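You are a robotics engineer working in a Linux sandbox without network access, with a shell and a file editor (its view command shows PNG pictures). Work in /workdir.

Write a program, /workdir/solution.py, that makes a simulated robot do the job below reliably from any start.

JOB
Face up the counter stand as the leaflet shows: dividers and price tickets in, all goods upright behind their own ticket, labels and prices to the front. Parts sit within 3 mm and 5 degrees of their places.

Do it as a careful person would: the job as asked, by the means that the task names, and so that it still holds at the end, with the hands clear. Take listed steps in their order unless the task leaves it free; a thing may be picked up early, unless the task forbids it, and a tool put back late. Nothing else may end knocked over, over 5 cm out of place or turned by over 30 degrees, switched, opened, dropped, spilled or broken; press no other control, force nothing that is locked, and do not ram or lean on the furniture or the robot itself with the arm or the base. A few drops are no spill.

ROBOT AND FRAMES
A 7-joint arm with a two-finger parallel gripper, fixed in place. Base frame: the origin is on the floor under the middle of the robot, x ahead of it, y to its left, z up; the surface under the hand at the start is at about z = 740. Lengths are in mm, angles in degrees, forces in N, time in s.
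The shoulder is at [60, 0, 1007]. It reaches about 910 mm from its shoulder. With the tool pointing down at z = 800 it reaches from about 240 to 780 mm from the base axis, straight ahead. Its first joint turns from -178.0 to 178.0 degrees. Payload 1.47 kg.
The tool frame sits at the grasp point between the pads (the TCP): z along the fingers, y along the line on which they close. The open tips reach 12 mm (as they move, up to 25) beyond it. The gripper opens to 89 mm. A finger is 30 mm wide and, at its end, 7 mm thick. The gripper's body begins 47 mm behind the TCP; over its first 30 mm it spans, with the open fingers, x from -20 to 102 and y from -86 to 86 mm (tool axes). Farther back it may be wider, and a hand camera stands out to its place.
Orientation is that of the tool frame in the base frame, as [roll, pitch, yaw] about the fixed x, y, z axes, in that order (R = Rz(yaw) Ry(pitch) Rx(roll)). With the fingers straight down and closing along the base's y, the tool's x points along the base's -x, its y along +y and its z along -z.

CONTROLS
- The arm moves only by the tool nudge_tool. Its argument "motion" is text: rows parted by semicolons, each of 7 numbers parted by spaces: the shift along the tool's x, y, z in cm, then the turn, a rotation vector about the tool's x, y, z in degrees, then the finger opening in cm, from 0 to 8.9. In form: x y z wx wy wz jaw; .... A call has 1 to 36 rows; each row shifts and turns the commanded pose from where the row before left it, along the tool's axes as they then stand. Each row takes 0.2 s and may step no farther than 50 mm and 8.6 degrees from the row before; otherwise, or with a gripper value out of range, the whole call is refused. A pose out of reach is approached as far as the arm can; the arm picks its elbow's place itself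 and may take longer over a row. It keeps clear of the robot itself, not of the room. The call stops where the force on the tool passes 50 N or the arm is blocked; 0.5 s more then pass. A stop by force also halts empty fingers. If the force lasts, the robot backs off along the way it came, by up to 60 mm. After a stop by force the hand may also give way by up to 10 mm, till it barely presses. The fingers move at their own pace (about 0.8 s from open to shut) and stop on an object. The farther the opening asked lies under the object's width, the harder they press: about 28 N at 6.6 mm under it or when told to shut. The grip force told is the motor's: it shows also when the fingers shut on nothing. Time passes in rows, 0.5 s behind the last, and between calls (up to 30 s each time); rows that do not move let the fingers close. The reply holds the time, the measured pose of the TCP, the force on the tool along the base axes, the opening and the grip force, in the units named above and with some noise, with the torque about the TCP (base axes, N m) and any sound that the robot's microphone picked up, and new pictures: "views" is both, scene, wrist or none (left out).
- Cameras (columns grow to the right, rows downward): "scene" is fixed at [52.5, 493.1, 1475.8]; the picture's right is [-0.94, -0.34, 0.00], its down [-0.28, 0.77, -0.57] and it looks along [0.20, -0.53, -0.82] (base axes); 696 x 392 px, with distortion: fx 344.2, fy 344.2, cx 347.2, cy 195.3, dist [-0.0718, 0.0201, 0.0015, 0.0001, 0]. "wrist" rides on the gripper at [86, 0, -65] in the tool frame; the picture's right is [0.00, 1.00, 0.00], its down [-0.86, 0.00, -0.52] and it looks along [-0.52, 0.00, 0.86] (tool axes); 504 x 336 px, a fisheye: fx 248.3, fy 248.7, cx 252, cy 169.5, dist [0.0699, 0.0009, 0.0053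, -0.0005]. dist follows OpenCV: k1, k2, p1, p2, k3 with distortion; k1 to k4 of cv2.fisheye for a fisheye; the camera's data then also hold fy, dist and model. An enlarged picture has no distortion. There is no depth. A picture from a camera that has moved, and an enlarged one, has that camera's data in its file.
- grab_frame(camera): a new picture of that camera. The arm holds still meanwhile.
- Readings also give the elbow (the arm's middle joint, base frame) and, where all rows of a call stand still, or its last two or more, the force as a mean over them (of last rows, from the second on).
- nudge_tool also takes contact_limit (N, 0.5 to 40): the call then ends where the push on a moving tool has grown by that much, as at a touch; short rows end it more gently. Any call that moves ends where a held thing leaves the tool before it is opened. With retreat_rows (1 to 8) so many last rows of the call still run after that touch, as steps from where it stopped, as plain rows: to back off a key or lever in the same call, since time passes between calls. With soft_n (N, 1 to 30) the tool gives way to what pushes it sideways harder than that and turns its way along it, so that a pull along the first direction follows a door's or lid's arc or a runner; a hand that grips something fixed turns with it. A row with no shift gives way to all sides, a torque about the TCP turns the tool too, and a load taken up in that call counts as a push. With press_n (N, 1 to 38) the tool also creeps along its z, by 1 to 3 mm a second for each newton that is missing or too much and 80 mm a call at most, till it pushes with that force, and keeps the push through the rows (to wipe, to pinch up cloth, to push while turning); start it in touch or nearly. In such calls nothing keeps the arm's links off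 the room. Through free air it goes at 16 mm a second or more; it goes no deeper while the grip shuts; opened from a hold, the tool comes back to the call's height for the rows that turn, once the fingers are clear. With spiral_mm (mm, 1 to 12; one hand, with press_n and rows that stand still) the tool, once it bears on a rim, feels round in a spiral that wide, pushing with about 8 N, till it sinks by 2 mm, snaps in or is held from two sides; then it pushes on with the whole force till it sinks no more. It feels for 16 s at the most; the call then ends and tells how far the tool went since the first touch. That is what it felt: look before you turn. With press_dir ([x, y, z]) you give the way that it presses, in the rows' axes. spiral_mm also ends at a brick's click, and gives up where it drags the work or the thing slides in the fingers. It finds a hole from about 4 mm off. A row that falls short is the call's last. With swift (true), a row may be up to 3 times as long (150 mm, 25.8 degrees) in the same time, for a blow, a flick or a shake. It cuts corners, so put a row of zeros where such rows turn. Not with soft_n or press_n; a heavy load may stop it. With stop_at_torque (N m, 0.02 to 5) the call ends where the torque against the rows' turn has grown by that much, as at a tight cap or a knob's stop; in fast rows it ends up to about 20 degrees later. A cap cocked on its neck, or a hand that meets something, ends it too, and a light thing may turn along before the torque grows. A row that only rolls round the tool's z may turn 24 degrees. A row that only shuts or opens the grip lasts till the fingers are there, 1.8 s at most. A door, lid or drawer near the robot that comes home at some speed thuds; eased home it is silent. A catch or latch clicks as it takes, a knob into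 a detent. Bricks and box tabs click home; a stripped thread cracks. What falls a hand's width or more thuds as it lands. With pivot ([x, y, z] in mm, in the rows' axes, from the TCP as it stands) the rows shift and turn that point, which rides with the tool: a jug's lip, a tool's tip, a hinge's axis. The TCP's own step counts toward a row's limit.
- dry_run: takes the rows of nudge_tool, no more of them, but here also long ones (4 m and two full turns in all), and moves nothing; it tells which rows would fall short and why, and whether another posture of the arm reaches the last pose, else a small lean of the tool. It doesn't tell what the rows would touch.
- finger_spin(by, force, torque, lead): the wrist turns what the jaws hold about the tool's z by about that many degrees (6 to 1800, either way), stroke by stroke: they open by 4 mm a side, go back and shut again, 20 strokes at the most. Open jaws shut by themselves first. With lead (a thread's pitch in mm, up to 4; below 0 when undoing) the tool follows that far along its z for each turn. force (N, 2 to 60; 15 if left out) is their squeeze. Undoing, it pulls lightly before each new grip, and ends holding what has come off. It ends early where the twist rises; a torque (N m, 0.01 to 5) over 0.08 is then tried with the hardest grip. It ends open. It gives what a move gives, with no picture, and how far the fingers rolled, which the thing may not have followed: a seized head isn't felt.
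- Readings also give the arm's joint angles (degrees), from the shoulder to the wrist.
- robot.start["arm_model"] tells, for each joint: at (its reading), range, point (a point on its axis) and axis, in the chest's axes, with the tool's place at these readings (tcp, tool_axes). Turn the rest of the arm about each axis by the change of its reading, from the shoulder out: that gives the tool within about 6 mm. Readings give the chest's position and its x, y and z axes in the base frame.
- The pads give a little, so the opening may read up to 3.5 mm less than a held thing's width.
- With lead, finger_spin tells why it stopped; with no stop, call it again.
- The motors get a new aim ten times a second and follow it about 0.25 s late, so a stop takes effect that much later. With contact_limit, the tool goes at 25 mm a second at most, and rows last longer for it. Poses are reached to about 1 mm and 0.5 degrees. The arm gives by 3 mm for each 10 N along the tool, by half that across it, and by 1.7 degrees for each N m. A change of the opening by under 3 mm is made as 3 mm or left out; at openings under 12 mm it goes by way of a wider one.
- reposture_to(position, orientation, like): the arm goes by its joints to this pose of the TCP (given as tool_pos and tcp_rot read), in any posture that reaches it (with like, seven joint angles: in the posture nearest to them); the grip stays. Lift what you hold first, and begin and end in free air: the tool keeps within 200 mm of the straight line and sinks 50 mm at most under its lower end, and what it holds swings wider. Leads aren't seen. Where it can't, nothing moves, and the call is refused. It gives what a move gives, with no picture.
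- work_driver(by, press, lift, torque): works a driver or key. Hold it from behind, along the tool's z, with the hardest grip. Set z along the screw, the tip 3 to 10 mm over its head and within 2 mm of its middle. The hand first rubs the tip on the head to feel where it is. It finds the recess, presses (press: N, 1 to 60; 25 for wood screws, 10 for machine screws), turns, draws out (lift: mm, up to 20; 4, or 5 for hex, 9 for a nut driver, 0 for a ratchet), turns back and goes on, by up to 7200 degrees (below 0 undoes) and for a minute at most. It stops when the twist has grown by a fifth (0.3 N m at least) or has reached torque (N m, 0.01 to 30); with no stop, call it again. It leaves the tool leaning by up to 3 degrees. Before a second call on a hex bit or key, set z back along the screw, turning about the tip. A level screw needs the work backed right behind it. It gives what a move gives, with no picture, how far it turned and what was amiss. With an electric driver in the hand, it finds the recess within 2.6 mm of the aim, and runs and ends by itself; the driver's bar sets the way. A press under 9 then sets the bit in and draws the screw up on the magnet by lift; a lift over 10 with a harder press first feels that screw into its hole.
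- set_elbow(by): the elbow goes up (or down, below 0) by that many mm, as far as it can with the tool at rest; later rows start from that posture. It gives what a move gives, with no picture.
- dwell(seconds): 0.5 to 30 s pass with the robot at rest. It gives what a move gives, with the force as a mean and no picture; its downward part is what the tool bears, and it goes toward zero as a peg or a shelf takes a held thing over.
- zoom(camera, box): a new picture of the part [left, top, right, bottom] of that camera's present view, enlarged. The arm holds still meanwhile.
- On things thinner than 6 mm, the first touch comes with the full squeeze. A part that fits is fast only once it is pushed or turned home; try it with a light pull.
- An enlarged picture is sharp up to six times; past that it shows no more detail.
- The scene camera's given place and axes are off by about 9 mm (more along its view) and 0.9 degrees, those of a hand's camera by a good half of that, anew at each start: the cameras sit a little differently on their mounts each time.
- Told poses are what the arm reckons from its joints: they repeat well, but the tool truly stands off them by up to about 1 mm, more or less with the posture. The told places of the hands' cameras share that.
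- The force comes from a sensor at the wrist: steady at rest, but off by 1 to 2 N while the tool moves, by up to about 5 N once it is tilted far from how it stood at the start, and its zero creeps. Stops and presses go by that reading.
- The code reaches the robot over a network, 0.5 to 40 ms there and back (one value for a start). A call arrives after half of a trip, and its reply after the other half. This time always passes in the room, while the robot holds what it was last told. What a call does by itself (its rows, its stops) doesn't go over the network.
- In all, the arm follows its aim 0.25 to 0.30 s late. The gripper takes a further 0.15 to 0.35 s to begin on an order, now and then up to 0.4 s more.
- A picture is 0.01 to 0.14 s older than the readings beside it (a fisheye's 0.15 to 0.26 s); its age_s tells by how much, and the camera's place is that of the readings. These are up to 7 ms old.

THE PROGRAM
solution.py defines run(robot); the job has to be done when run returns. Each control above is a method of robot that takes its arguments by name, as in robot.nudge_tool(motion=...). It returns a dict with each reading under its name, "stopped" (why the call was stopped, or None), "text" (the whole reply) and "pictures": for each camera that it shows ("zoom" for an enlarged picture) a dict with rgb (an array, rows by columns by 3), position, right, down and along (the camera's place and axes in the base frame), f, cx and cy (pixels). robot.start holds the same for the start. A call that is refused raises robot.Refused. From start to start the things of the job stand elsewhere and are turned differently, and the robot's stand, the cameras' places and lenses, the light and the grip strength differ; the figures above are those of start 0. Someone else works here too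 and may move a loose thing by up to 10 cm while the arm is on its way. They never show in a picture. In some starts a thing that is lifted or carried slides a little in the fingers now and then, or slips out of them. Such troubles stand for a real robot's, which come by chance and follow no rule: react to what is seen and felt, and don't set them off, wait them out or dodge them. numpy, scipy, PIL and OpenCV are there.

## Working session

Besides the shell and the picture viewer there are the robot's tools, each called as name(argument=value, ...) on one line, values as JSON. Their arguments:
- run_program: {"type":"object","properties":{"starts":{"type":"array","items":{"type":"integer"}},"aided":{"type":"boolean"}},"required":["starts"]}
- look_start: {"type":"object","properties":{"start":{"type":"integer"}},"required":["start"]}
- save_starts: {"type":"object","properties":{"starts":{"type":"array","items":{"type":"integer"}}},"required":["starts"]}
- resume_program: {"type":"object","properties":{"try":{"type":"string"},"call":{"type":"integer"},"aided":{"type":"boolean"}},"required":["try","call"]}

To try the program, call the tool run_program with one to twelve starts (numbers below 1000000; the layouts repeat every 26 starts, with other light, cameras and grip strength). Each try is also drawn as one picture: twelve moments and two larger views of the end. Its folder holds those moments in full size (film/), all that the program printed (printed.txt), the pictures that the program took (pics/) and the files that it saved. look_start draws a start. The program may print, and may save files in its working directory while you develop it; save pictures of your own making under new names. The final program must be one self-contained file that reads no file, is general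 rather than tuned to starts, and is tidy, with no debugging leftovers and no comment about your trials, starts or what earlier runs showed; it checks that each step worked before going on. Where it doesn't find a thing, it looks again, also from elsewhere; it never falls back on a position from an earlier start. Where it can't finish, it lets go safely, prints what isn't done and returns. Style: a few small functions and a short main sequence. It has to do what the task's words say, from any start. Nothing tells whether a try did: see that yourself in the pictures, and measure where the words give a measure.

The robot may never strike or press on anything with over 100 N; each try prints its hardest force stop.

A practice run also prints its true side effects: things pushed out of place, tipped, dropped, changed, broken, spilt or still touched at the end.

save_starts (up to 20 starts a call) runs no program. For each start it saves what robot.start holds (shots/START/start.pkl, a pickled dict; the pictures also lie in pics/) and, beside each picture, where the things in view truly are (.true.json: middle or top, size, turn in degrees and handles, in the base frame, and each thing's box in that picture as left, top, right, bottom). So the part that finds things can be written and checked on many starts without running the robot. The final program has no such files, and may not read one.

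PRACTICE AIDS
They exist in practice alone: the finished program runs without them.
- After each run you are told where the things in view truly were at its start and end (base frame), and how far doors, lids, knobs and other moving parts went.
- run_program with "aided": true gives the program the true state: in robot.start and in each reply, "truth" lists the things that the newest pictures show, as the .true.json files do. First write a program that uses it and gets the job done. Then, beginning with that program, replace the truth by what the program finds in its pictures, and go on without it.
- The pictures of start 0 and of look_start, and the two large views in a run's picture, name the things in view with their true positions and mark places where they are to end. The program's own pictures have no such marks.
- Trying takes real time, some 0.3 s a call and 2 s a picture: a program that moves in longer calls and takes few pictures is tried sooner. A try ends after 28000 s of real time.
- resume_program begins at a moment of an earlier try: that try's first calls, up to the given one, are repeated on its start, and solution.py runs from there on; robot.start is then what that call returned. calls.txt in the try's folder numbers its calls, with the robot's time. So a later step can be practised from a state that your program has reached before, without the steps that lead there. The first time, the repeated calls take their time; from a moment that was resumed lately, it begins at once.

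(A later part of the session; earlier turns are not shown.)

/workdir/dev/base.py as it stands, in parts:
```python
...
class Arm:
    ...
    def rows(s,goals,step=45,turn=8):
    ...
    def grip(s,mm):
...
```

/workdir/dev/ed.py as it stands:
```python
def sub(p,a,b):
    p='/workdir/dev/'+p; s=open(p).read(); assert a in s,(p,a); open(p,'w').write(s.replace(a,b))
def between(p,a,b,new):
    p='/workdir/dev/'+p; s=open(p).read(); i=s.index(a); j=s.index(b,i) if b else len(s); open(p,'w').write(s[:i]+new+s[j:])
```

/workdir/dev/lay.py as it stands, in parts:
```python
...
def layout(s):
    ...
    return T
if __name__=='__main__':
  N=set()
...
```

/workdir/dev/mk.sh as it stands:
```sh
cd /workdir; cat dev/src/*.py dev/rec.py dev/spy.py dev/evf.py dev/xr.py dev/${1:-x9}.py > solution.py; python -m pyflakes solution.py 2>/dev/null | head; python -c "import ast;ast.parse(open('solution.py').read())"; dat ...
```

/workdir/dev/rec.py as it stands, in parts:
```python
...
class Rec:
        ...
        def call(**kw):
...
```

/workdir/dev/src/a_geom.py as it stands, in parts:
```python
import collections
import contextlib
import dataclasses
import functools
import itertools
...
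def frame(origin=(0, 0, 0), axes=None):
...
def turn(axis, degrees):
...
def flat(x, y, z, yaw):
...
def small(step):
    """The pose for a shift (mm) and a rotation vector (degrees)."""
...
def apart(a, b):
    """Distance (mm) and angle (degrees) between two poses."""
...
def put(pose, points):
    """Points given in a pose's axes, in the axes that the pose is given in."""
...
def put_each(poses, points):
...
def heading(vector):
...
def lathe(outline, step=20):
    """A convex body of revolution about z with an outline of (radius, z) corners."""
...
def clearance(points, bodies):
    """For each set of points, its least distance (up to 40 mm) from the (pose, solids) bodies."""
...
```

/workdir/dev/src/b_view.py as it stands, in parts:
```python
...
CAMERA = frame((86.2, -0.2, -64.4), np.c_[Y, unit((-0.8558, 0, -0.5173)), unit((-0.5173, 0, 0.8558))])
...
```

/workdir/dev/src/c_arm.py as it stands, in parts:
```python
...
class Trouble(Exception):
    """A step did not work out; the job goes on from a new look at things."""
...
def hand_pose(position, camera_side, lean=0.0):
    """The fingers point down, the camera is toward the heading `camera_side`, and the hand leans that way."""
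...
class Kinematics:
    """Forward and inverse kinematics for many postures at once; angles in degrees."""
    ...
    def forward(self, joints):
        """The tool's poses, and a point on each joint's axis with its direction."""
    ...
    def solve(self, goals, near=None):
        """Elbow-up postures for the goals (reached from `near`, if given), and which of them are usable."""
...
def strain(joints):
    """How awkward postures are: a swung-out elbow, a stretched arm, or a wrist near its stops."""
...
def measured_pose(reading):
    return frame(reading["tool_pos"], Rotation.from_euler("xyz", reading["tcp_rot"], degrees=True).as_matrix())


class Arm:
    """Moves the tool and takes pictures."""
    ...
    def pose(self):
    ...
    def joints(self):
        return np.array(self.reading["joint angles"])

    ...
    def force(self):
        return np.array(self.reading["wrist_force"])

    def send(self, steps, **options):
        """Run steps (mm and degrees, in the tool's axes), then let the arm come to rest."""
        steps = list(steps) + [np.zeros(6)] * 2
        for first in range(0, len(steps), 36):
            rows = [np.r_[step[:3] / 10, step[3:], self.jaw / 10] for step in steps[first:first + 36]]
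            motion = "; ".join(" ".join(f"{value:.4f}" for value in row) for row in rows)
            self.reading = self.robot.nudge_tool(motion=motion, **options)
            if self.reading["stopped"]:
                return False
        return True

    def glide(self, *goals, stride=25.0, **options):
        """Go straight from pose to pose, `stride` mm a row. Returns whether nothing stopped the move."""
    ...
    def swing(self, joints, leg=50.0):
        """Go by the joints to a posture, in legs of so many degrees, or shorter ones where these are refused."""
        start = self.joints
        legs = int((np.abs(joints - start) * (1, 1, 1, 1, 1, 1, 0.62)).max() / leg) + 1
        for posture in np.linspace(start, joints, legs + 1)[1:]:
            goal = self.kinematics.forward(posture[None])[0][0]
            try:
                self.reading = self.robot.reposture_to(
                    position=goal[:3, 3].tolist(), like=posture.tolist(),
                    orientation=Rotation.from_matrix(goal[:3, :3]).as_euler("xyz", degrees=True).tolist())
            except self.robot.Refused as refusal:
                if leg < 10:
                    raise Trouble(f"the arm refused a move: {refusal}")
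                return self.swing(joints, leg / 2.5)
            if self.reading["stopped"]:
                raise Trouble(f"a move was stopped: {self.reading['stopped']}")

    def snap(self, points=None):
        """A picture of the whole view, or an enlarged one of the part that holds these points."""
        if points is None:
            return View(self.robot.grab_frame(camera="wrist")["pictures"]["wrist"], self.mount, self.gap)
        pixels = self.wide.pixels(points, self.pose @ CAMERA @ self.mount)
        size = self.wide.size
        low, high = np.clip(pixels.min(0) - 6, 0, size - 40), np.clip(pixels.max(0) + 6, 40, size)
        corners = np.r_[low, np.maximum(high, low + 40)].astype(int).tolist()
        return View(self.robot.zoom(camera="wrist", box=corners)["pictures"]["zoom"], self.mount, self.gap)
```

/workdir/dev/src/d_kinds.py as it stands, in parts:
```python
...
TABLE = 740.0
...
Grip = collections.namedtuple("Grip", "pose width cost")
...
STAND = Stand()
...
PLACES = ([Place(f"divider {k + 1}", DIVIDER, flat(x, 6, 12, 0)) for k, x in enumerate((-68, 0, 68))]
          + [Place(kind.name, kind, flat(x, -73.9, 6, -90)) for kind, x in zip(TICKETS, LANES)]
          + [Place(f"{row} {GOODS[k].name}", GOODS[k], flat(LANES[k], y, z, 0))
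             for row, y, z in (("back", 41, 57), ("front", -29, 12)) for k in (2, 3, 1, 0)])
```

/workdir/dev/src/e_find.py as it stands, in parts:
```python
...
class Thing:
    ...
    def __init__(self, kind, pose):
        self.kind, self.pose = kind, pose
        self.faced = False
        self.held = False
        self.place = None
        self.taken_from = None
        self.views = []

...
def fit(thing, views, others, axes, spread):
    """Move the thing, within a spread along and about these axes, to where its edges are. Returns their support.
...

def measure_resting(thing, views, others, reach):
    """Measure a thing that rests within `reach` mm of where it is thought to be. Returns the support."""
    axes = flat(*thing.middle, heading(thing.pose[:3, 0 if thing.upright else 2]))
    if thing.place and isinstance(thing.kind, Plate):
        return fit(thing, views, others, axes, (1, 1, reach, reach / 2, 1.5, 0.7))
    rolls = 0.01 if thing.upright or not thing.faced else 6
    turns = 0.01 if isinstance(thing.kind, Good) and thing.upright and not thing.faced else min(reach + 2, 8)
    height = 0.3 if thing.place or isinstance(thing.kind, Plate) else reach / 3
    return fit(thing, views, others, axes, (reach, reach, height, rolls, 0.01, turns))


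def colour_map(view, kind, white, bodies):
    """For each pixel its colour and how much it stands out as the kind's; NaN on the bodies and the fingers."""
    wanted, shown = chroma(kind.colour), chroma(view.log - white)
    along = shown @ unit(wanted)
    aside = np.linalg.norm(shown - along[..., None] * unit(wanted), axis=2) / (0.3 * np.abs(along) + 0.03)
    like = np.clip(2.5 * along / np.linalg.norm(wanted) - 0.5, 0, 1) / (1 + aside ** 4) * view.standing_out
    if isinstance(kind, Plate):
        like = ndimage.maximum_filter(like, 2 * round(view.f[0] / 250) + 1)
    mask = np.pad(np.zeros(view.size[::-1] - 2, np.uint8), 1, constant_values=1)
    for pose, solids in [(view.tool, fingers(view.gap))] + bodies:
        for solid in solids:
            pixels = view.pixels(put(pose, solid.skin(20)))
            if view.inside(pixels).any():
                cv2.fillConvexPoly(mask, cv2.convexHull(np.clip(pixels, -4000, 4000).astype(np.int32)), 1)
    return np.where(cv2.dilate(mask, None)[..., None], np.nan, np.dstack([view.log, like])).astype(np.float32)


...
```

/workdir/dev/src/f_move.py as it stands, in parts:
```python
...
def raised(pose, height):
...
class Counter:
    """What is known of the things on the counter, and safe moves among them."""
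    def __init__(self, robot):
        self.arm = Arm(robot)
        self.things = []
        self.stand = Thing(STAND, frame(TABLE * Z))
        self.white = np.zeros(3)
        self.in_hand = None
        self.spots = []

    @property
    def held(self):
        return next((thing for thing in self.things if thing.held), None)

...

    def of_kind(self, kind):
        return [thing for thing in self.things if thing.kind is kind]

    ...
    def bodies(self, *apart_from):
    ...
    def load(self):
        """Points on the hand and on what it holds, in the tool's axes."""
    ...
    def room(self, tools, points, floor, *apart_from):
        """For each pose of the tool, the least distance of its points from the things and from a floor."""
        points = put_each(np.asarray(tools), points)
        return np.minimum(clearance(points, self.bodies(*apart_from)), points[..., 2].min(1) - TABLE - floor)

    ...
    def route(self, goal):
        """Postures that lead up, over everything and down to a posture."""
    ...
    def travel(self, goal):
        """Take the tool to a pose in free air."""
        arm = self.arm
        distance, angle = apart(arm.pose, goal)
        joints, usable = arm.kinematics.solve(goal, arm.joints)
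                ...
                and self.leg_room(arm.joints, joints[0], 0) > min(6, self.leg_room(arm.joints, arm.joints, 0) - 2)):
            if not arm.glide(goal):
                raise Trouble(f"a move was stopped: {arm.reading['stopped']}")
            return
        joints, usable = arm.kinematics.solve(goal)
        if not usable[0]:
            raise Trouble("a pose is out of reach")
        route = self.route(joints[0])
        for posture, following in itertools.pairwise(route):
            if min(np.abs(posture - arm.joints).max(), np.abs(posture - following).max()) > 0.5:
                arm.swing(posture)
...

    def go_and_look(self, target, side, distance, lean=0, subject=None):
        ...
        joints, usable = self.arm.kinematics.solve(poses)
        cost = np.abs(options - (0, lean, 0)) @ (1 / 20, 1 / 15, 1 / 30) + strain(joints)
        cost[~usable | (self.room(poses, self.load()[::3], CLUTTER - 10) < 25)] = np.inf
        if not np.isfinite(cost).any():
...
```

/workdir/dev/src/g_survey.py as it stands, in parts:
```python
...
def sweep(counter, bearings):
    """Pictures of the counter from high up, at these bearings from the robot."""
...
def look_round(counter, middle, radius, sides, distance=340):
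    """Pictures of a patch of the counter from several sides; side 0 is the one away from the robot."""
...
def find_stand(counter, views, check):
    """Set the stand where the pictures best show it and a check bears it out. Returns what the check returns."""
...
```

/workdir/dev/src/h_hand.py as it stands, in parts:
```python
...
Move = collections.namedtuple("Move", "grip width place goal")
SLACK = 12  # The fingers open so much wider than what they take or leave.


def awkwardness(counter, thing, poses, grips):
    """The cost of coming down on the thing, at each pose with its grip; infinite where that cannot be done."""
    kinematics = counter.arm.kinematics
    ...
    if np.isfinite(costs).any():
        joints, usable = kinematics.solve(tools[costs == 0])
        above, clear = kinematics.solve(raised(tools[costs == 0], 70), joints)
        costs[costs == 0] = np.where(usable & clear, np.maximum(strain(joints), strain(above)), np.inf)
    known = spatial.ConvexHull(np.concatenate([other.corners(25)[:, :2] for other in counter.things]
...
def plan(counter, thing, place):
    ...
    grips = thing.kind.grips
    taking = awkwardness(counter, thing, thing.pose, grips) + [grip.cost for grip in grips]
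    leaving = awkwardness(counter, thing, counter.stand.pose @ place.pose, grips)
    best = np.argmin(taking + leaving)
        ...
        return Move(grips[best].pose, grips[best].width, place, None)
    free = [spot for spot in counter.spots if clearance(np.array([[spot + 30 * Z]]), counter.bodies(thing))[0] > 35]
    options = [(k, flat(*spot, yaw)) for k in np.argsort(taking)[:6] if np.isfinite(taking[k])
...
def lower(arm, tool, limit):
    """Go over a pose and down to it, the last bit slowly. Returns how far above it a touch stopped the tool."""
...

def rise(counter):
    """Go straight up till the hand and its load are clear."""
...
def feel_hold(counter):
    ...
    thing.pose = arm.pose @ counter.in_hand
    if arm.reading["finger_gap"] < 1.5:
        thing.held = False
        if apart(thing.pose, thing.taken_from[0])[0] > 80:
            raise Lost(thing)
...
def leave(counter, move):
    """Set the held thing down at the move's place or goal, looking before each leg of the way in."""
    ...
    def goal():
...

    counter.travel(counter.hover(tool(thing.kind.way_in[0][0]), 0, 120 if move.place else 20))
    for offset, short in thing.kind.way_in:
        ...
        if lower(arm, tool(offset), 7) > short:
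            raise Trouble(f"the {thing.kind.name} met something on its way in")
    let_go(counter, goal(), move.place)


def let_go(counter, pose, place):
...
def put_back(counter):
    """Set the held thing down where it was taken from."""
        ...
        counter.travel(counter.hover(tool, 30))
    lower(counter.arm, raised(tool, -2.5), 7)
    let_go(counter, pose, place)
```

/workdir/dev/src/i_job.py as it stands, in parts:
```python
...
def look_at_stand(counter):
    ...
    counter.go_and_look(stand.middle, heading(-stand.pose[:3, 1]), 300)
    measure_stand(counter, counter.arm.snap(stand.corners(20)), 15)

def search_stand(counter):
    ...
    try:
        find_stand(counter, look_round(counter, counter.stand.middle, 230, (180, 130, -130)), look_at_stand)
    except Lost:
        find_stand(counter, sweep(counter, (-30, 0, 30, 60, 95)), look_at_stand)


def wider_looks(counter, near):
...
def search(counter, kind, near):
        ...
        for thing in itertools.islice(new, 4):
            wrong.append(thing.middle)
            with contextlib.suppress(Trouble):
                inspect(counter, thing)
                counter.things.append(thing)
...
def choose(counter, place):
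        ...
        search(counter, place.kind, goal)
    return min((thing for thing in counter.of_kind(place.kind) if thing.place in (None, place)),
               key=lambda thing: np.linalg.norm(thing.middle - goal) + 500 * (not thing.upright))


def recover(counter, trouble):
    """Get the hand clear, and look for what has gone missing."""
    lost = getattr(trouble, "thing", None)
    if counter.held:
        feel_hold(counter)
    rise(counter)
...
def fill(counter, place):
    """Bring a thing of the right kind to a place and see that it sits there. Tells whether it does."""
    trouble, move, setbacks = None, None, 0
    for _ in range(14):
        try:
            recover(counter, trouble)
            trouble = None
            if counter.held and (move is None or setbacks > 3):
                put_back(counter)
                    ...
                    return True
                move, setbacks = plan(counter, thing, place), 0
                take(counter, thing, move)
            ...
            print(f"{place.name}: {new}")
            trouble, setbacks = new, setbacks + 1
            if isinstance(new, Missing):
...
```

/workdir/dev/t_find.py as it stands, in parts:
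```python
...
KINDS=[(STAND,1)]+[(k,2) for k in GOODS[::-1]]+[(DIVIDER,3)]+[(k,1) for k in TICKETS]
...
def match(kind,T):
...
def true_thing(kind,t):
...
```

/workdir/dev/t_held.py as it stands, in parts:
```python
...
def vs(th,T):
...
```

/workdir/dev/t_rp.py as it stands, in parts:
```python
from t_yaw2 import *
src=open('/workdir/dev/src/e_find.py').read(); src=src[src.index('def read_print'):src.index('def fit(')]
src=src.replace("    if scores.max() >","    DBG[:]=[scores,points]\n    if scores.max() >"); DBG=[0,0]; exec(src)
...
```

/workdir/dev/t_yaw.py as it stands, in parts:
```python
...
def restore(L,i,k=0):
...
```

```bash
cd /workdir/dev; export OMP_NUM_THREADS=1 OPENBLAS_NUM_THREADS=1; python - <<'E'
from ed import *
between('src/e_find.py','def measure_resting','def colour_map','''def measure_resting(thing, views, others, reach):
    """Measure a thing that rests within `reach` mm of where it is thought to be. Returns the support."""
    axes = flat(*thing.middle, heading(thing.pose[:3, 0 if thing.upright else 2]))
    rolls = 0.01 if thing.upright or not thing.faced else 6
    turns = 0.01 if isinstance(thing.kind, Good) and thing.upright and not thing.faced else min(reach + 2, 8)
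    height = 0.3 if thing.place or isinstance(thing.kind, Plate) else reach / 3
    spread = np.array((reach, reach, height, rolls, 0.01, turns))
    if thing.place and isinstance(thing.kind, Plate):
        spread = np.array((1, 1, reach, reach / 2, 1.5, 0.7))
    askew = copy.copy(thing)
    support = fit(thing, views, others, axes, spread)
    if thing.disturbed:
        tips = (0, 0, 1.5, 1.2, 0.6, 0) if thing.upright else (0, 0, 2, 0, 2, 0)
        freer = fit(askew, views, others, axes, np.maximum(spread, reach * np.array(tips)))
        if freer > support + 0.1:
            thing.pose, support = askew.pose, freer
    return support


''')
sub('src/e_find.py',"        self.held = False\n","        self.held = False\n        self.disturbed = False\n")
sub('src/a_geom.py',"import contextlib\n","import contextlib\nimport copy\n")
E
cat > t_ask.py <<'E'
from t_yaw import *
for run,start,I in eval(sys.argv[1]):
    L=load(run,start)
    for i in I:
        for k,s in enumerate(L[i].get('calls',[])):
            if s['name']=='measure':
                o=''
                for dist in (False,True):
                    c,name,(th,view,reach),kw=restore(L,i,k); th.disturbed=dist; oth=c.bodies(th)
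                    if dist and i-1 in I and 'last' in dir() and np.linalg.norm(last[:3,3]-th.pose[:3,3])<40 and reach==5: th.pose=last
                    sup=measure_resting(th,[view],oth,reach); o+=f' | {sup:.2f} {vs(th,L[i]["truth"])}'
                last=th.pose; print(i,th.kind.name,reach,o); break
E
python t_ask.py "[(32,61,list(range(24,48))+list(range(394,402))+list(range(176,196)))]"
```

```text
24 divider 8  | 0.37 [-2.3  0.8 -7.7]   0.0/7 | 0.67 [-2.2 -1.1 -3. ]   5.8/7
25 divider 8  | 0.66 [ 4.6  1.5 -7.6]   0.0/7 | 0.66 [ 4.6  1.5 -7.6]   0.0/7
26 divider 5  | 0.42 [ 2.4  5.3 -7.6]   0.0/7 | 0.96 [-0.4  0.7 -1.3]   7.0/7
27 divider 8  | 0.38 [-5.6 -1.7 -7.6]   0.0/7 | 0.57 [0.2 1.2 1.2]      9.9/7
28 divider 8  | 0.66 [ 5.2  1.9 -7.6]   0.0/7 | 0.66 [ 5.2  1.9 -7.6]   0.0/7
29 divider 5  | 0.31 [ 2.9  5.5 -7.6]   0.0/7 | 0.48 [ 2.5  6.7 -9.2]   2.8/7
30 divider 8  | 0.39 [-5.4 -0.6 -7.6]   0.0/7 | 0.55 [1.5 2.8 3.1]      7.9/7
31 divider 8  | 0.66 [ 5.2  2.1 -7.6]   0.0/7 | 0.66 [ 5.2  2.1 -7.6]   0.0/7
32 divider 5  | 0.35 [ 2.6  5.4 -7.6]   0.0/7 | 0.35 [ 2.6  5.4 -7.6]   0.0/7
33 divider 8  | 0.46 [-5.7 -0.9 -7.6]   0.0/7 | 0.57 [1.6 3.2 3.4]      7.8/7
34 divider 8  | 0.65 [ 5.1  2.2 -7.6]   0.0/7 | 0.65 [ 5.1  2.2 -7.6]   0.0/7
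35 divider 5  | 0.36 [ 2.6  5.6 -7.5]   0.0/7 | 0.51 [ 2.2  6.8 -9.1]   2.9/7
36 divider 8  | 0.41 [-5.4 -1.1 -7.6]   0.0/7 | 0.91 [ 0.4  0.8 -1. ]   7.4/7
37 divider 8  | 0.66 [ 5.1  2.  -7.5]   0.0/7 | 0.76 [-1.9  0.2  0.9]   5.5/7
38 divider 5  | 0.38 [ 2.9  5.5 -7.5]   0.0/7 | 0.82 [-1.1  1.  -5.3]   7.8/7
39 divider 8  | 0.44 [-5.5 -0.7 -7.6]   0.0/7 | 0.88 [ 0.2  1.  -1. ]   7.5/7
40 divider 8  | 0.62 [ 5.1  1.7 -7.5]   0.0/7 | 0.73 [-1.6 -0.2  1. ]   6.7/7
41 divider 5  | 0.36 [ 2.7  5.3 -7.5]   0.0/7 | 0.84 [0.1 1.  1. ]      6.7/7
42 divider 8  | 0.52 [-5.6 -0.9 -7.5]   0.0/7 | 0.89 [ 0.2  1.1 -0.8]   7.5/7
43 divider 5  | 0.43 [ 0.3 -3.5 -7.5]   0.0/7 | 0.71 [-0.3  1.9  1.2]   7.6/7
44 divider 8  | 0.51 [-6.4 -0.6 -7.5]   0.0/7 | 0.51 [-6.4 -0.6 -7.5]   0.0/7
45 divider 5  | 0.43 [-1.5  4.6 -7.6]   0.0/7 | 0.66 [ 0.1  7.3 -0.8]   2.1/7
46 divider 8  | 0.42 [-6.5 -0.4 -7.6]   0.0/7 | 0.42 [-6.5 -0.4 -7.6]   0.0/7
47 divider 8  | 0.71 [ 4.1  0.9 -7.5]   0.0/7 | 0.71 [ 4.1  0.9 -7.5]   0.0/7
397 soy sauce bottle 8  | 0.56 [ -2.4   1.5 -18.9] 90.0/105 | 0.93 [ -2.7  -1.4 -12.4] 100.0/105
398 soy sauce bottle 8  | 0.54 [  8.9  -2.  -18.7] 90.0/105 | 0.64 [-2.9  2.1  3.5]   103.1/105
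399 soy sauce bottle 8  | 0.65 [  2.   -0.2 -17.1] 90.1/105 | 0.94 [ -2.8  -0.5 -10.1] 100.5/105
400 soy sauce bottle 8  | 0.64 [  8.8  -2.6 -15.8] 90.1/105 | 0.64 [  8.8  -2.6 -15.8] 90.1/105
401 soy sauce bottle 5  | 0.50 [  6.4   3.  -16. ] 90.3/105 | 0.56 [ 3.3  2.8 -2.4]   91.9/105
176 salt jar 8  | 0.73 [-0.7 -0.2 -0.7]   0.0/0 | 0.73 [-0.7 -0.2 -0.7]   0.0/0
177 salt jar 5  | 0.78 [-1.3 -0.5 -1.2]   0.0/0 | 0.75 [-1.3 -0.5 -1.3]   0.0/0
180 vinegar bottle 8  | 0.92 [ 0.6 -0.7 -0.6]   0.0/0 | 0.92 [ 0.6 -0.7 -0.6]   0.0/0
181 vinegar bottle 8  | 0.86 [ 0.6 -0.7 -0.2]   0.0/0 | 0.86 [ 0.6 -0.7 -0.2]   0.0/0
182 vinegar bottle 5  | 0.96 [ 1.  -1.   0.7]   0.0/0 | 0.66 [ 1.1 -1.1  0.8]   0.0/0
188 vinegar bottle 8  | 0.88 [-1.2 -0.9 -0.3]   0.1/0 | 0.88 [-1.2 -0.9 -0.3]   0.1/0
189 soy sauce bottle 8  | 0.95 [ 1.1 -0.7 -0.4]   0.0/0 | 0.95 [ 1.1 -0.7 -0.4]   0.0/0
190 soy sauce bottle 8  | 0.81 [2.  0.4 0.3]      0.0/0 | 0.81 [2.  0.4 0.3]      0.0/0
191 soy sauce bottle 5  | 0.76 [ 0.7 -0.3 -0.4]   0.0/0 | 0.58 [ 0.5 -0.4  0.1]   0.0/0
```

```bash
cd /workdir/dev; export OMP_NUM_THREADS=1 OPENBLAS_NUM_THREADS=1; python - <<'E'
from ed import *
sub('src/e_find.py',"""        freer = fit(askew, views, others, axes, np.maximum(spread, reach * np.array(tips)))
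""","""        for _ in range(2):
            freer = fit(askew, views, others, axes, np.maximum(spread, reach * np.array(tips)))
""")
# arm: refusals
sub('src/c_arm.py','''    def send(self, steps, **options):''','''    def call(self, control, **arguments):
        try:
            return getattr(self.robot, control)(**arguments)
        except self.robot.Refused as refusal:
            raise Trouble(f"the robot refused {control}: {refusal}") from refusal

    def send(self, steps, **options):''')
sub('src/c_arm.py','self.robot.nudge_tool(motion=motion, **options)','self.call("nudge_tool", motion=motion, **options)')
between('src/c_arm.py','''            try:
                self.reading = self.robot.reposture_to(''','''    def snap''','''            orientation = Rotation.from_matrix(goal[:3, :3]).as_euler("xyz", degrees=True)
            try:
                self.reading = self.call("reposture_to", position=goal[:3, 3].tolist(),
                                         orientation=orientation.tolist(), like=posture.tolist())
            except Trouble:
                if leg < 10:
                    raise
                return self.swing(joints, leg / 2.5)
            self.check()

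    def check(self):
        if self.reading["stopped"]:
            raise Trouble(f"a move was stopped: {self.reading['stopped']}")

''')
sub('src/c_arm.py','self.robot.grab_frame(camera="wrist")','self.call("grab_frame", camera="wrist")')
sub('src/c_arm.py','self.robot.zoom(camera="wrist", box=corners)','self.call("zoom", camera="wrist", box=corners)')
# moving
sub('src/f_move.py','''        self.spots = []
''','''        self.spots = []
        self.column = frame(self.arm.kinematics.shoulder * (1, 1, 0)), [lathe([(112, TABLE), (112, 1130)])]
        self.setbacks = 0
        self.chance = np.random.default_rng(0)
''')
sub('src/f_move.py','''    def of_kind(self, kind):''','''    def whims(self, count):
        """Random costs that grow with the setbacks, so that a new try differs from those that failed."""
        return 1.5 * np.clip(self.setbacks - 1, 0, 4) * self.chance.random(count)

    def of_kind(self, kind):''')
sub('src/f_move.py','''from the things and from a floor."""
        points = put_each(np.asarray(tools), points)
        return np.minimum(clearance(points, self.bodies(*apart_from)), points[..., 2].min(1) - TABLE - floor)''','''from the things, the robot and a floor."""
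        points, bodies = put_each(np.asarray(tools), points), self.bodies(*apart_from) + [self.column]
        return np.minimum(clearance(points, bodies), points[..., 2].min(1) - TABLE - floor)''')
sub('src/f_move.py','''            if not arm.glide(goal):
                raise Trouble(f"a move was stopped: {arm.reading['stopped']}")
            return
''','''            arm.glide(goal, stride=12 if self.held else 25)
            return arm.check()
''')
sub('src/f_move.py','''        for posture, following in itertools.pairwise(route):
            if min(np.abs(posture - arm.joints).max(), np.abs(posture - following).max()) > 0.5:''','''        if self.held:
            arm.glide(arm.kinematics.forward(route[:1])[0][0], stride=10)
            arm.check()
        for posture, following in itertools.pairwise(route[bool(self.held):]):
            if min(np.abs(posture - arm.joints).max(), np.abs(posture - following).max()) > 0.5:''')
sub('src/f_move.py','+ strain(joints)\n        cost[~usable','+ strain(joints) + self.whims(len(poses))\n        cost[~usable')
# hand
sub('src/h_hand.py','''    taking = awkwardness(counter, thing, thing.pose, grips) + [grip.cost for grip in grips]
''','''    taking = awkwardness(counter, thing, thing.pose, grips) + [grip.cost for grip in grips] + counter.whims(len(grips))
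''')
sub('src/h_hand.py','''def rise(counter):''','''def touch_down(arm, depth):
    """Unless something has been touched already, go on down slowly, so far at the most, till it is."""
    if not arm.reading["stopped"]:
        arm.glide(raised(arm.pose, -depth), stride=1.5, contact_limit=5)


def rise(counter):''')
sub('src/h_hand.py','''on its way in")
    let_go''','''on its way in")
    if isinstance(thing.kind, Good):
        touch_down(arm, 15)
    let_go''')
sub('src/h_hand.py','''    lower(counter.arm, raised(tool, -2.5), 7)
    let_go(counter, pose, place)''','''    lower(counter.arm, raised(tool, -2.5), 7)
    touch_down(counter.arm, 30)
    counter.held.disturbed = True
    let_go(counter, pose, place)''')
sub('src/h_hand.py','''        thing.held = False
        if apart''','''        thing.held, thing.disturbed = False, True
        if apart''')
sub('src/i_job.py','''    try:
        find_stand(counter, look_round(counter, counter.stand.middle, 230, (180, 130, -130)), look_at_stand)
    except Lost:
        find_stand(counter, sweep(counter, (-30, 0, 30, 60, 95)), look_at_stand)
''','''    if counter.held and isinstance(counter.held.kind, Good) and not counter.held.taken_from[1]:
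        put_back(counter)
    with contextlib.suppress(Lost):
        return look_at_stand(counter)
    with contextlib.suppress(Lost):
        return find_stand(counter, look_round(counter, counter.stand.middle, 230, (180, 130, -130)), look_at_stand)
    return find_stand(counter, sweep(counter, (-30, 0, 30, 60, 95)), look_at_stand)
''')
sub('src/i_job.py','''            wrong.append(thing.middle)
''','''            wrong.append(thing.middle)
            thing.disturbed = True
''')
sub('src/i_job.py','''    return min((thing for thing in counter.of_kind(place.kind) if thing.place in (None, place)),
               key=lambda thing: np.linalg.norm(thing.middle - goal) + 500 * (not thing.upright))''','''    return min((thing for thing in counter.of_kind(place.kind) if thing.place in (None, place)),
               key=lambda thing: (thing.place is None, np.linalg.norm(thing.middle - goal) > 40,
                                  np.linalg.norm(thing.middle - goal) / 100 + 4 * (not thing.upright) + counter.whims(1)[0]))''')
sub('src/i_job.py','''    lost = getattr(trouble, "thing", None)
''','''    lost = getattr(trouble, "thing", None)
    counter.setbacks += trouble is not None
''')
sub('src/i_job.py','''    trouble, move, setbacks = None, None, 0
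''','''    trouble, move, misses, counter.setbacks = None, None, 0, 0
''')
sub('src/i_job.py','setbacks > 3','misses > 3')
sub('src/i_job.py','move, setbacks = plan','move, misses = plan')
sub('src/i_job.py','trouble, setbacks = new, setbacks + 1','trouble, misses = new, misses + 1')
sub('src/i_job.py','''    trouble = None
    for _ in range(4):''','''    trouble, counter.setbacks = None, 0
    for _ in range(5):''')
E
cat > sim.py <<'E'
# offline run of the motion planning with perfect sight
from t_find import *
from lay import layout
G=globals()
class Fake:
    class Refused(Exception): pass
    def __init__(s,n):
        s.start=pickle.load(open(f'/workdir/shots/{n}/start.pkl','rb')); s.k=Kinematics(s.start); s.j=np.array(s.start['joint angles']); s.gap=89.; s.notes=[]; s.c=None; s.n=0; s.near=999; s.width=0; s.time=0
    def read(s):
        P=s.k.forward(s.j[None])[0][0]; s.n+=1
        s.near=min(s.near,np.hypot(*(put(P,CAMERA[:3,3])-s.k.shoulder)[:2]) if put(P,CAMERA[:3,3])[2]<1150 else 999)
        return {'tool_pos':P[:3,3],'tcp_rot':Rotation.from_matrix(P[:3,:3]).as_euler('xyz',degrees=True),'finger_gap':s.gap,'joint angles':s.j.copy(),'wrist_force':np.zeros(3),'stopped':None}
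    def nudge_tool(s,motion,**k):
        P=s.k.forward(s.j[None])[0][0]; rows=[np.array(r.split(),float) for r in motion.split(';')]; path=[]
        for r in rows: P=P@small(np.r_[r[:3]*10,r[3:6]]); path.append(P)
        s.time+=0.2*len(rows)+.5
        s.gap=max(rows[-1][6]*10,s.width)
        if apart(P,path[0])[0]>0.01 or np.abs(rows[0][:6]).max()>0:
            for Q in path[7::8]+[P]:
                j,ok=s.k.solve(Q,s.j); s.j=j[0]
                if apart(s.k.forward(j)[0][0],Q)[0]>1.5: s.notes.append('SHORT'); break
        return s.read()
    def reposture_to(s,like,**k): s.j=np.array(like); s.time+=2.2; return s.read()
Arm.snap=lambda s,p=None:None
G['measure']=lambda *a:True; G['measure_stand']=lambda *a:None; G['measure_resting']=lambda *a:1
def read_print(th,*a): th.faced=True
def measure_held(c,*a): c.held.pose=c.arm.pose@c.in_hand
def touch_down(*a): pass
_take=take
def take(c,th,m): c.arm.robot.width=m.width; _take(c,th,m)
_plan=plan
def plan(c,th,place):
    m=_plan(c,th,place); Gs=[Grip(m.grip,m.width,0)]; g=c.stand.pose@place.pose if m.place else m.goal
    c.arm.robot.notes.append(f'{"" if m.place else "S"}{np.degrees(np.arccos(-m.grip[2,2])):.0f}:{awkwardness(c,th,th.pose,Gs)[0]:.0f}+{awkwardness(c,th,g,Gs)[0]:.0f}'); return m
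def setup(n,rng,move=0):
    T=layout(n); r=Fake(n); c=Counter(r)
    c.stand.pose=true_thing(STAND,match(STAND,T)[0]).pose; c.things=[c.stand]
    for k,_ in KINDS[1:]:
        for t in match(k,T):
            th=true_thing(k,t)
            if not th.upright: th.pose=th.pose@turn(Z,180*(th.pose[2,1]<0))
            c.things.append(th)
    return r,c
if __name__=='__main__':
  import builtins
  for n in eval(sys.argv[1]):
    r,c=setup(n,np.random.default_rng(n)); t0=time.time(); G['print']=lambda *a:r.notes.append('<'+a[0][:60]+'>')
    c.arm.swing(r.k.solve(hand_pose((400,100,1070),20,-47))[0][0])
    for place in PLACES:
        if not fill(c,place): r.notes.append('FAIL')
    try: look_at_stand(c)
    except Trouble as t: r.notes.append(str(t))
    N=[k if (m:=len(list(g)))==1 else f'{k}x{m}' for k,g in itertools.groupby(r.notes)]
    builtins.print(n,' '.join(N),f'| near {r.near:.0f} calls {r.n} sim {r.time:.0f} cpu {time.time()-t0:.0f}s',flush=True)
E
(timeout 560 python sim.py "[9,21,2,0,8,20,23]" > o1.txt 2>&1 & timeout 560 python sim.py "[6,16,17,19,22,4,18]" > o2.txt 2>&1; wait); cut -c1-900 o1.txt o2.txt
```

```text
Traceback (most recent call last):
  File "/workdir/dev/sim.py", line 50, in <module>
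    if not fill(c,place): r.notes.append('FAIL')
           ~~~~^^^^^^^^^
  File "/workdir/dev/src/i_job.py", line 87, in fill
    inspect(counter, thing)
    ~~~~~~~^^^^^^^^^^^^^^^^
  File "/workdir/dev/src/h_hand.py", line 55, in inspect
    if measure(counter, thing, view, 8):
       ~~~~~~~^^^^^^^^^^^^^^^^^^^^^^^^^
  File "/workdir/dev/src/h_hand.py", line 7, in measure
    if measure_resting(thing, [view], others, reach) < SEEN:
       ~~~~~~~~~~~~~~~^^^^^^^^^^^^^^^^^^^^^^^^^^^^^^
  File "/workdir/dev/src/e_find.py", line 127, in measure_resting
    support = fit(thing, views, others, axes, spread)
  File "/workdir/dev/src/e_find.py", line 92, in fit
    near, far = (align(functools.partial(edges_in_sight, thing, others), views,
    ^^^^^^^^^
  File "/workdir/dev/src/e_find.py", line 92, in <genexpr>
    near, far = (align(functools.partial(edges_in_sight, thing, others), views,
                 ~~~~~^^^^^^^^^^^^^^^^^^^^^^^^^^^^^^^^^^^^^^^^^^^^^^^^^^^^^^^^^
  File "/workdir/dev/src/b_view.py", line 173, in align
    if len(edges := edges_in(view, pose))]
                    ~~~~~~~~^^^^^^^^^^^^
  File "/workdir/dev/src/e_find.py", line 46, in edges_in_sight
    edges = thing.kind.edges(put(inverse(pose), view.eye), thing.faced)
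                                                ^^^^^^^^
AttributeError: 'NoneType' object has no attribute 'eye'
Traceback (most recent call last):
  File "/workdir/dev/sim.py", line 50, in <module>
    if not fill(c,place): r.notes.append('FAIL')
           ~~~~^^^^^^^^^
  File "/workdir/dev/src/i_job.py", line 87, in fill
    inspect(counter, thing)
    ~~~~~~~^^^^^^^^^^^^^^^^
  File "/workdir/dev/src/h_hand.py", line 55, in inspect
    if measure(counter, thing, view, 8):
       ~~~~~~~^^^^^^^^^^^^^^^^^^^^^^^^^
  File "/workdir/dev/src/h_hand.py", line 7, in measure
    if measure_resting(thing, [view], others, reach) < SEEN:
       ~~~~~~~~~~~~~~~^^^^^^^^^^^^^^^^^^^^^^^^^^^^^^
  File "/workdir/dev/src/e_find.py", line 127, in measure_resting
    support = fit(thing, views, others, axes, spread)
  File "/workdir/dev/src/e_find.py", line 92, in fit
    near, far = (align(functools.partial(edges_in_sight, thing, others), views,
    ^^^^^^^^^
  File "/workdir/dev/src/e_find.py", line 92, in <genexpr>
    near, far = (align(functools.partial(edges_in_sight, thing, others), views,
                 ~~~~~^^^^^^^^^^^^^^^^^^^^^^^^^^^^^^^^^^^^^^^^^^^^^^^^^^^^^^^^^
  File "/workdir/dev/src/b_view.py", line 173, in align
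    if len(edges := edges_in(view, pose))]
                    ~~~~~~~~^^^^^^^^^^^^
  File "/workdir/dev/src/e_find.py", line 46, in edges_in_sight
    edges = thing.kind.edges(put(inverse(pose), view.eye), thing.faced)
                                                ^^^^^^^^
AttributeError: 'NoneType' object has no attribute 'eye'
```

```bash
cd /workdir/dev; export OMP_NUM_THREADS=1 OPENBLAS_NUM_THREADS=1; python - <<'E'
s=open('sim.py').read()
s=s.replace("G=globals()\n","G=fill.__globals__\n").replace("def setup(n","G.update(read_print=read_print,measure_held=measure_held,touch_down=touch_down,take=take,plan=plan)\ndef setup(n")
open('sim.py','w').write(s)
E
(timeout 560 python sim.py "[9,21,2,0,8,20,23]" > o1.txt 2>&1 & timeout 560 python sim.py "[6,16,17,19,22,4,18]" > o2.txt 2>&1; wait); cut -c1-900 o1.txt o2.txt
```

```text
9 10:0+0x3 0:0+3x4 11:0+0 11:1+4 <back salt jar: a pose is out of reach>x4 11:1+4 <back salt jar: a pose is out of reach>x4 11:1+4 <back salt jar: a pose is out of reach>x4 11:1+4 <back salt jar: a pose is out of reach>x2 FAIL 22:0+1 32:1+1 <back soy sauce bottle: a pose is out of reach>x4 32:1+1 <back soy sauce bottle: a pose is out of reach>x4 32:1+1 <back soy sauce bottle: a pose is out of reach>x4 32:1+1 <back soy sauce bottle: a pose is out of reach>x2 FAIL 11:0+0 11:2+0 S50:0+0 22:1+0 0:0+0 | near 295 calls 583 sim 1169 cpu 63s
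21 10:0+0x3 0:0+3x4 11:0+1 22:4+0 32:0+0 S0:0+0 22:0+0 11:0+0 S22:0+0 11:1+3 S50:0+0 0:0+0 <front vinegar bottle: a pose is out of reach>x4 0:0+0 <front vinegar bottle: a pose is out of reach>x4 0:0+0 <front vinegar bottle: a pose is out of reach>x4 11:0+0 FAIL S50:0+0 11:0+0 <front soy sauce bottle: a pose is out of reach>x4 11:0+0 <front soy sauce bottle: a pose is out of reach>x4 22:0+0 | near 296 calls 645 sim 1297 cpu 79s
2 0:0+0 20:0+1 <divider 3: no grip takes the divider to its place>x14 FAIL 0:0+3x2 10:0+4 20:0+4 22:0+0 S22:4+0 32:0+1 S22:0+0 11:0+1 <back vinegar bottle: a pose is out of reach>x4 11:0+1 <back vinegar bottle: a pose is out of reach>x4 22:0+0 0:0+0 11:1+4 <front sugar jar: a pose is out of reach>x4 11:2+4 <front sugar jar: a pose is out of reach>x4 11:2+4 <front sugar jar: a pose is out of reach>x4 11:1+4 <front sugar jar: a pose is out of reach>x2 FAIL 32:0+0 S50:1+2 0:0+0 <front vinegar bottle: a pose is out of reach>x4 0:0+0 <front vinegar bottle: a pose is out of reach>x4 0:0+0 <front vinegar bottle: a pose is out of reach>x4 0:0+0 <front vinegar bottle: a pose is out of reach> FAIL S50:0+0 11:0+0 | near 281 calls 652 sim 1279 cpu 95s
0 0:0+1x3 0:1+3 0:2+3x2 0:1+3 0:0+0 0:0+1 0:0+0x4 S50:0+0 0:0+0 S50:1+0 0:0+0 | near 166 calls 501 sim 1017 cpu 70s
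8 0:0+1x3 0:1+3x2 0:2+3 0:0+3 0:0+0x4 11:0+0 11:0+1 S50:0+0 0:0+0 S50:1+0 0:0+0 | near 172 calls 498 sim 1011 cpu 72s
20 0:0+1 0:1+1x2 0:1+3 0:2+3x2 0:1+3 0:0+0 0:0+1 0:0+0x4 S50:0+0 0:0+0 S50:0+0 0:0+0 | near 162 calls 511 sim 1040 cpu 76s
23 0:0+0x2 0:0+1 0:1+3 0:2+3x2 0:1+3 0:0+0 0:0+1 0:0+0x2 11:0+0 0:0+0 S50:0+0 0:0+0 S50:1+0 0:0+0 | near 170 calls 504 sim 1026 cpu 71s
6 0:0+1x3 0:0+3x4 11:0+0x5 22:0+4 S50:0+0 0:0+0 S50:0+0 0:0+0 | near 232 calls 508 sim 1034 cpu 58s
16 0:0+1x3 0:0+3x4 0:0+0 0:0+1 11:0+0x3 22:0+3 S50:0+0 0:0+0 S50:0+0 0:0+0 | near 253 calls 509 sim 1037 cpu 61s
17 0:0+1x3 0:0+3x4 0:0+0 0:0+1 11:1+0 11:0+0x2 S22:0+0 11:0+0 S50:0+0 0:0+0 S50:0+0 0:0+0 | near 235 calls 538 sim 1097 cpu 72s
19 0:0+1x3 0:0+3x4 0:0+0x2 11:0+0x3 S22:0+0 11:0+0 S50:0+0 0:0+0 S50:0+0 0:0+0 | near 221 calls 533 sim 1082 cpu 72s
22 0:0+0 0:0+1x2 0:0+3x4 0:0+0 0:0+1 11:0+0x3 S22:0+0 0:0+0 S50:0+0 0:0+0 S50:0+0 0:0+0 | near 209 calls 536 sim 1090 cpu 68s
4 0:0+0 0:0+1x2 0:1+3x2 0:2+3 0:0+3 0:0+0 0:0+1 11:0+0 0:0+0 11:0+0 22:0+3 S50:0+0 0:0+0 S50:1+0 0:0+0 | near 182 calls 506 sim 1029 cpu 70s
18 0:0+0x3 0:0+3x2 0:1+3 0:0+3 0:0+0 0:0+1 11:0+0 0:0+0 0:1+0 22:0+3 S50:0+0 0:0+0 S50:1+0 0:0+0 | near 203 calls 517 sim 1051 cpu 66s
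```

```bash
cd /workdir/dev; python - <<'E'
from lay import *
for s in (0,52,1,27,53,4,30,9,61,8,60,10,62):
    t=layout(s); S=next(x for x in t if 'stand' in x['name']); st=pickle.load(open(f'/workdir/shots/{s}/start.pkl','rb')); print(s,S['centre'],S['yaw'],st['chest position'],[x['yaw'] for x in t if 'jar' in x['name']])
print(st['arm_model'])
E
```

```text
0 [510.0, 126.0, 802.0] -88.0 [-0.1, 0.0, 1007.0] [-30.0, 130.0, 40.0, -86.0]
52 [510.0, 126.0, 802.0] -88.0 [0.0, -0.1, 1006.9] [-30.0, 130.0, 40.0, -86.0]
1 [340.0, 484.0, 802.0] -53.0 [-0.0, 0.0, 1006.9] [91.0, 175.0, 85.0, -100.0]
27 [340.0, 484.0, 802.0] -53.0 [0.1, -0.0, 1007.1] [91.0, 175.0, 85.0, -100.0]
53 [340.0, 484.0, 802.0] -53.0 [0.1, -0.0, 1007.1] [91.0, 175.0, 85.0, -100.0]
4 [531.0, 214.0, 802.0] -91.0 [0.0, 0.0, 1006.8] [-30.0, 130.0, 40.0, -166.0]
30 [531.0, 214.0, 802.0] -91.0 [0.0, 0.2, 1006.9] [-30.0, 130.0, 40.0, -166.0]
9 [484.0, 528.0, 802.0] -37.0 [-0.1, -0.1, 1007.0] [15.0, 175.0, 85.0, -100.0]
61 [484.0, 528.0, 802.0] -37.0 [0.0, 0.2, 1007.0] [15.0, 175.0, 85.0, -100.0]
8 [516.0, 193.0, 802.0] -85.0 [-0.2, 0.1, 1006.8] [-30.0, 130.0, 40.0, -147.0]
60 [516.0, 193.0, 802.0] -85.0 [0.2, 0.0, 1007.1] [-30.0, 130.0, 40.0, -147.0]
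10 [397.0, 456.0, 802.0] -50.0 [-0.0, 0.0, 1007.1] [15.0, 175.0, 85.0, -100.0]
62 [397.0, 456.0, 802.0] -50.0 [-0.1, 0.1, 1007.2] [15.0, 175.0, 85.0, -100.0]
{'at': [69.22, -11.19, 1.48, 110.27, 0.29, 80.97, -109.37], 'range': [[-175.0, 175.0], [-116.0, 118.0], [-175.0, 175.0], [-3.0, 181.0], [-175.0, 175.0], [-95.0, 178.0], [-175.0, 175.0]], 'point': [[60.0, 0.0, 0.0], [60.0, 0.0, 0.0], [39.8, -53.2, 287.4], [56.8, -4.6, 297.6], [172.7, 326.2, 320.1], [172.7, 326.2, 320.1], [197.9, 397.8, 223.0]], 'axis': [[0.0, 0.0, 1.0], [-0.935, 0.3547, 0.0], [-0.0689, -0.1815, 0.981], [-0.9436, 0.331, -0.005], [0.3276, 0.9315, -0.1578], [-0.9434, 0.3318, -0.0001], [-0.0002, -0.0009, -1.0]], 'slides': [False, False, False, False, False, False, False], 'tcp': [197.9, 397.6, 73.2], 'tool_axes': [[-1.0, 0.0002, 0.0002], [0.0002, 1.0, -0.0009], [-0.0002, -0.0009, -1.0]]}
```

look_start(start=2)

```text
clock: 0.0
tool_pos: [391.4, 8.0, 1049.1]
tcp_rot: [180.0, -0.1, 179.9]
wrist_force: [0.0, 0.0, 0.0]
wrist_torque: [0.0, 0.0, 0.0]
finger_gap: 88.7
gripper_force: 0.0
joint angles: [82.2, -59.8, -48.8, 126.5, -41.1, 99.2, -135.5]
elbow: [66.8, -239.0, 1184.0]
chest position: [-0.0, 0.1, 1007.0]
chest axes: [[1.0, 0.0, 0.0], [0.0, 1.0, 0.0], [0.0, 0.0, 1.0]]
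pictures: runs/035_start2/pics/000_scene.png, runs/035_start2/pics/000_wrist.png
```

View /workdir/runs/035_start2/pics/000_scene.png

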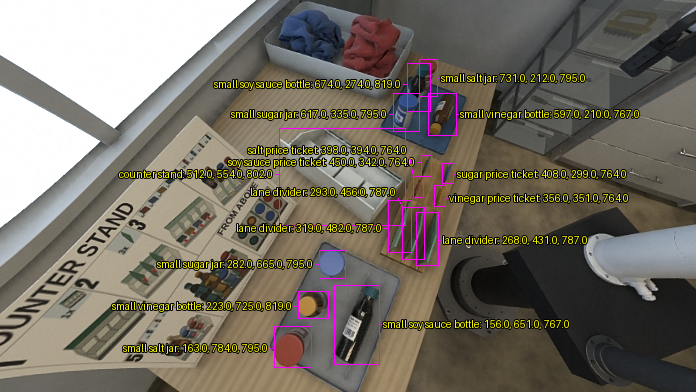

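```bash
cd /workdir/dev; export OMP_NUM_THREADS=1 OPENBLAS_NUM_THREADS=1; python - <<'E'
from ed import *
sub('src/h_hand.py','''def awkwardness(counter, thing, poses, grips):
    """The cost of coming down on the thing, at each pose with its grip; infinite where that cannot be done."""''','''def awkwardness(counter, thing, poses, grips, height=70):
    """The cost of coming down from a height on the thing, at each pose with its grip; infinite where it cannot be."""''')
sub('src/h_hand.py','''        joints, usable = kinematics.solve(tools[costs == 0])
        above, clear = kinematics.solve(raised(tools[costs == 0], 70), joints)
''','''        above, clear = kinematics.solve(raised(tools[costs == 0], height))
        joints, usable = kinematics.solve(tools[costs == 0], above)
''')
sub('src/h_hand.py','counter.stand.pose @ place.pose, grips)','counter.stand.pose @ place.pose, grips, OVER_STAND + 40 - place.pose[2, 3])')
sub('src/h_hand.py','120 if move.place else 20','OVER_STAND if move.place else 20')
sub('src/h_hand.py','''what they take or leave.
''','''what they take or leave.
OVER_STAND = 120  # A thing is kept above this height till the stand has been seen below it.
''')
sub('src/h_hand.py','''    free = [spot for spot in counter.spots if clearance''','''    spots = counter.spots + [thing.pose[:3, 3]] * bool(thing.upright and not thing.place)
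    free = [spot for spot in spots if clearance''')
E
(timeout 560 python sim.py "[9,2,17,19]" > o1.txt 2>&1 & timeout 560 python sim.py "[21,6,16,22]" > o2.txt 2>&1; wait); cut -c1-900 o1.txt o2.txt
```

```text
9 10:0+0x3 0:0+3x4 11:0+0 22:0+4 32:0+0 S0:0+0 40:5+4 11:0+0 S22:0+0 11:1+3 S50:0+0 0:0+0 S50:0+0 11:0+0 | near 295 calls 547 sim 1112 cpu 52s
2 0:0+0 30:0+0 <divider 3: no grip takes the divider to its place>x14 FAIL 0:0+3x2 10:0+4 30:0+4 22:0+0 S22:4+0 32:0+1 S22:0+0 22:0+0 0:0+0 S0:0+0 32:0+0 <front salt jar: no grip takes the salt jar to its place>x14 FAIL S50:0+0 11:0+0 S50:0+0 0:0+0 | near 281 calls 527 sim 1038 cpu 275s
17 0:0+1x3 0:0+3x4 0:0+0 0:0+1 22:0+0 11:0+0x2 S22:0+0 11:0+0 S50:0+0 0:0+0 S50:0+0 0:0+0 | near 235 calls 533 sim 1085 cpu 58s
19 0:0+1x3 0:0+3x4 0:0+0x2 11:0+0x3 S22:0+0 11:0+0 S50:0+0 0:0+0 S50:0+0 0:0+0 | near 221 calls 530 sim 1076 cpu 55s
21 10:0+0x3 0:0+3x4 22:0+0 22:4+0 32:0+0 S0:0+0 22:1+0 11:0+0 S22:0+0 11:1+3 S50:0+0 11:0+0 S50:0+0 22:0+0 | near 296 calls 568 sim 1157 cpu 49s
6 0:0+1x2 10:0+0 0:0+3x4 11:0+0x2 11:1+0 11:0+0x2 22:0+4 S50:0+0 0:0+0 S50:0+0 0:0+0 | near 232 calls 508 sim 1033 cpu 49s
16 0:0+1x3 0:0+3x4 0:0+0 0:0+1 11:0+0x3 22:0+3 S50:0+0 0:0+0 S50:0+0 0:0+0 | near 253 calls 509 sim 1037 cpu 51s
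22 0:0+0 0:0+1x2 0:0+3x4 0:0+0 0:0+1 11:0+0x3 S22:0+0 22:1+3 S50:0+0 0:0+0 S50:0+0 0:0+0 | near 209 calls 546 sim 1107 cpu 60s
```

```bash
cd /workdir/dev; sh mk.sh xu
```

```text
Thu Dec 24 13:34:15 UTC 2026
```

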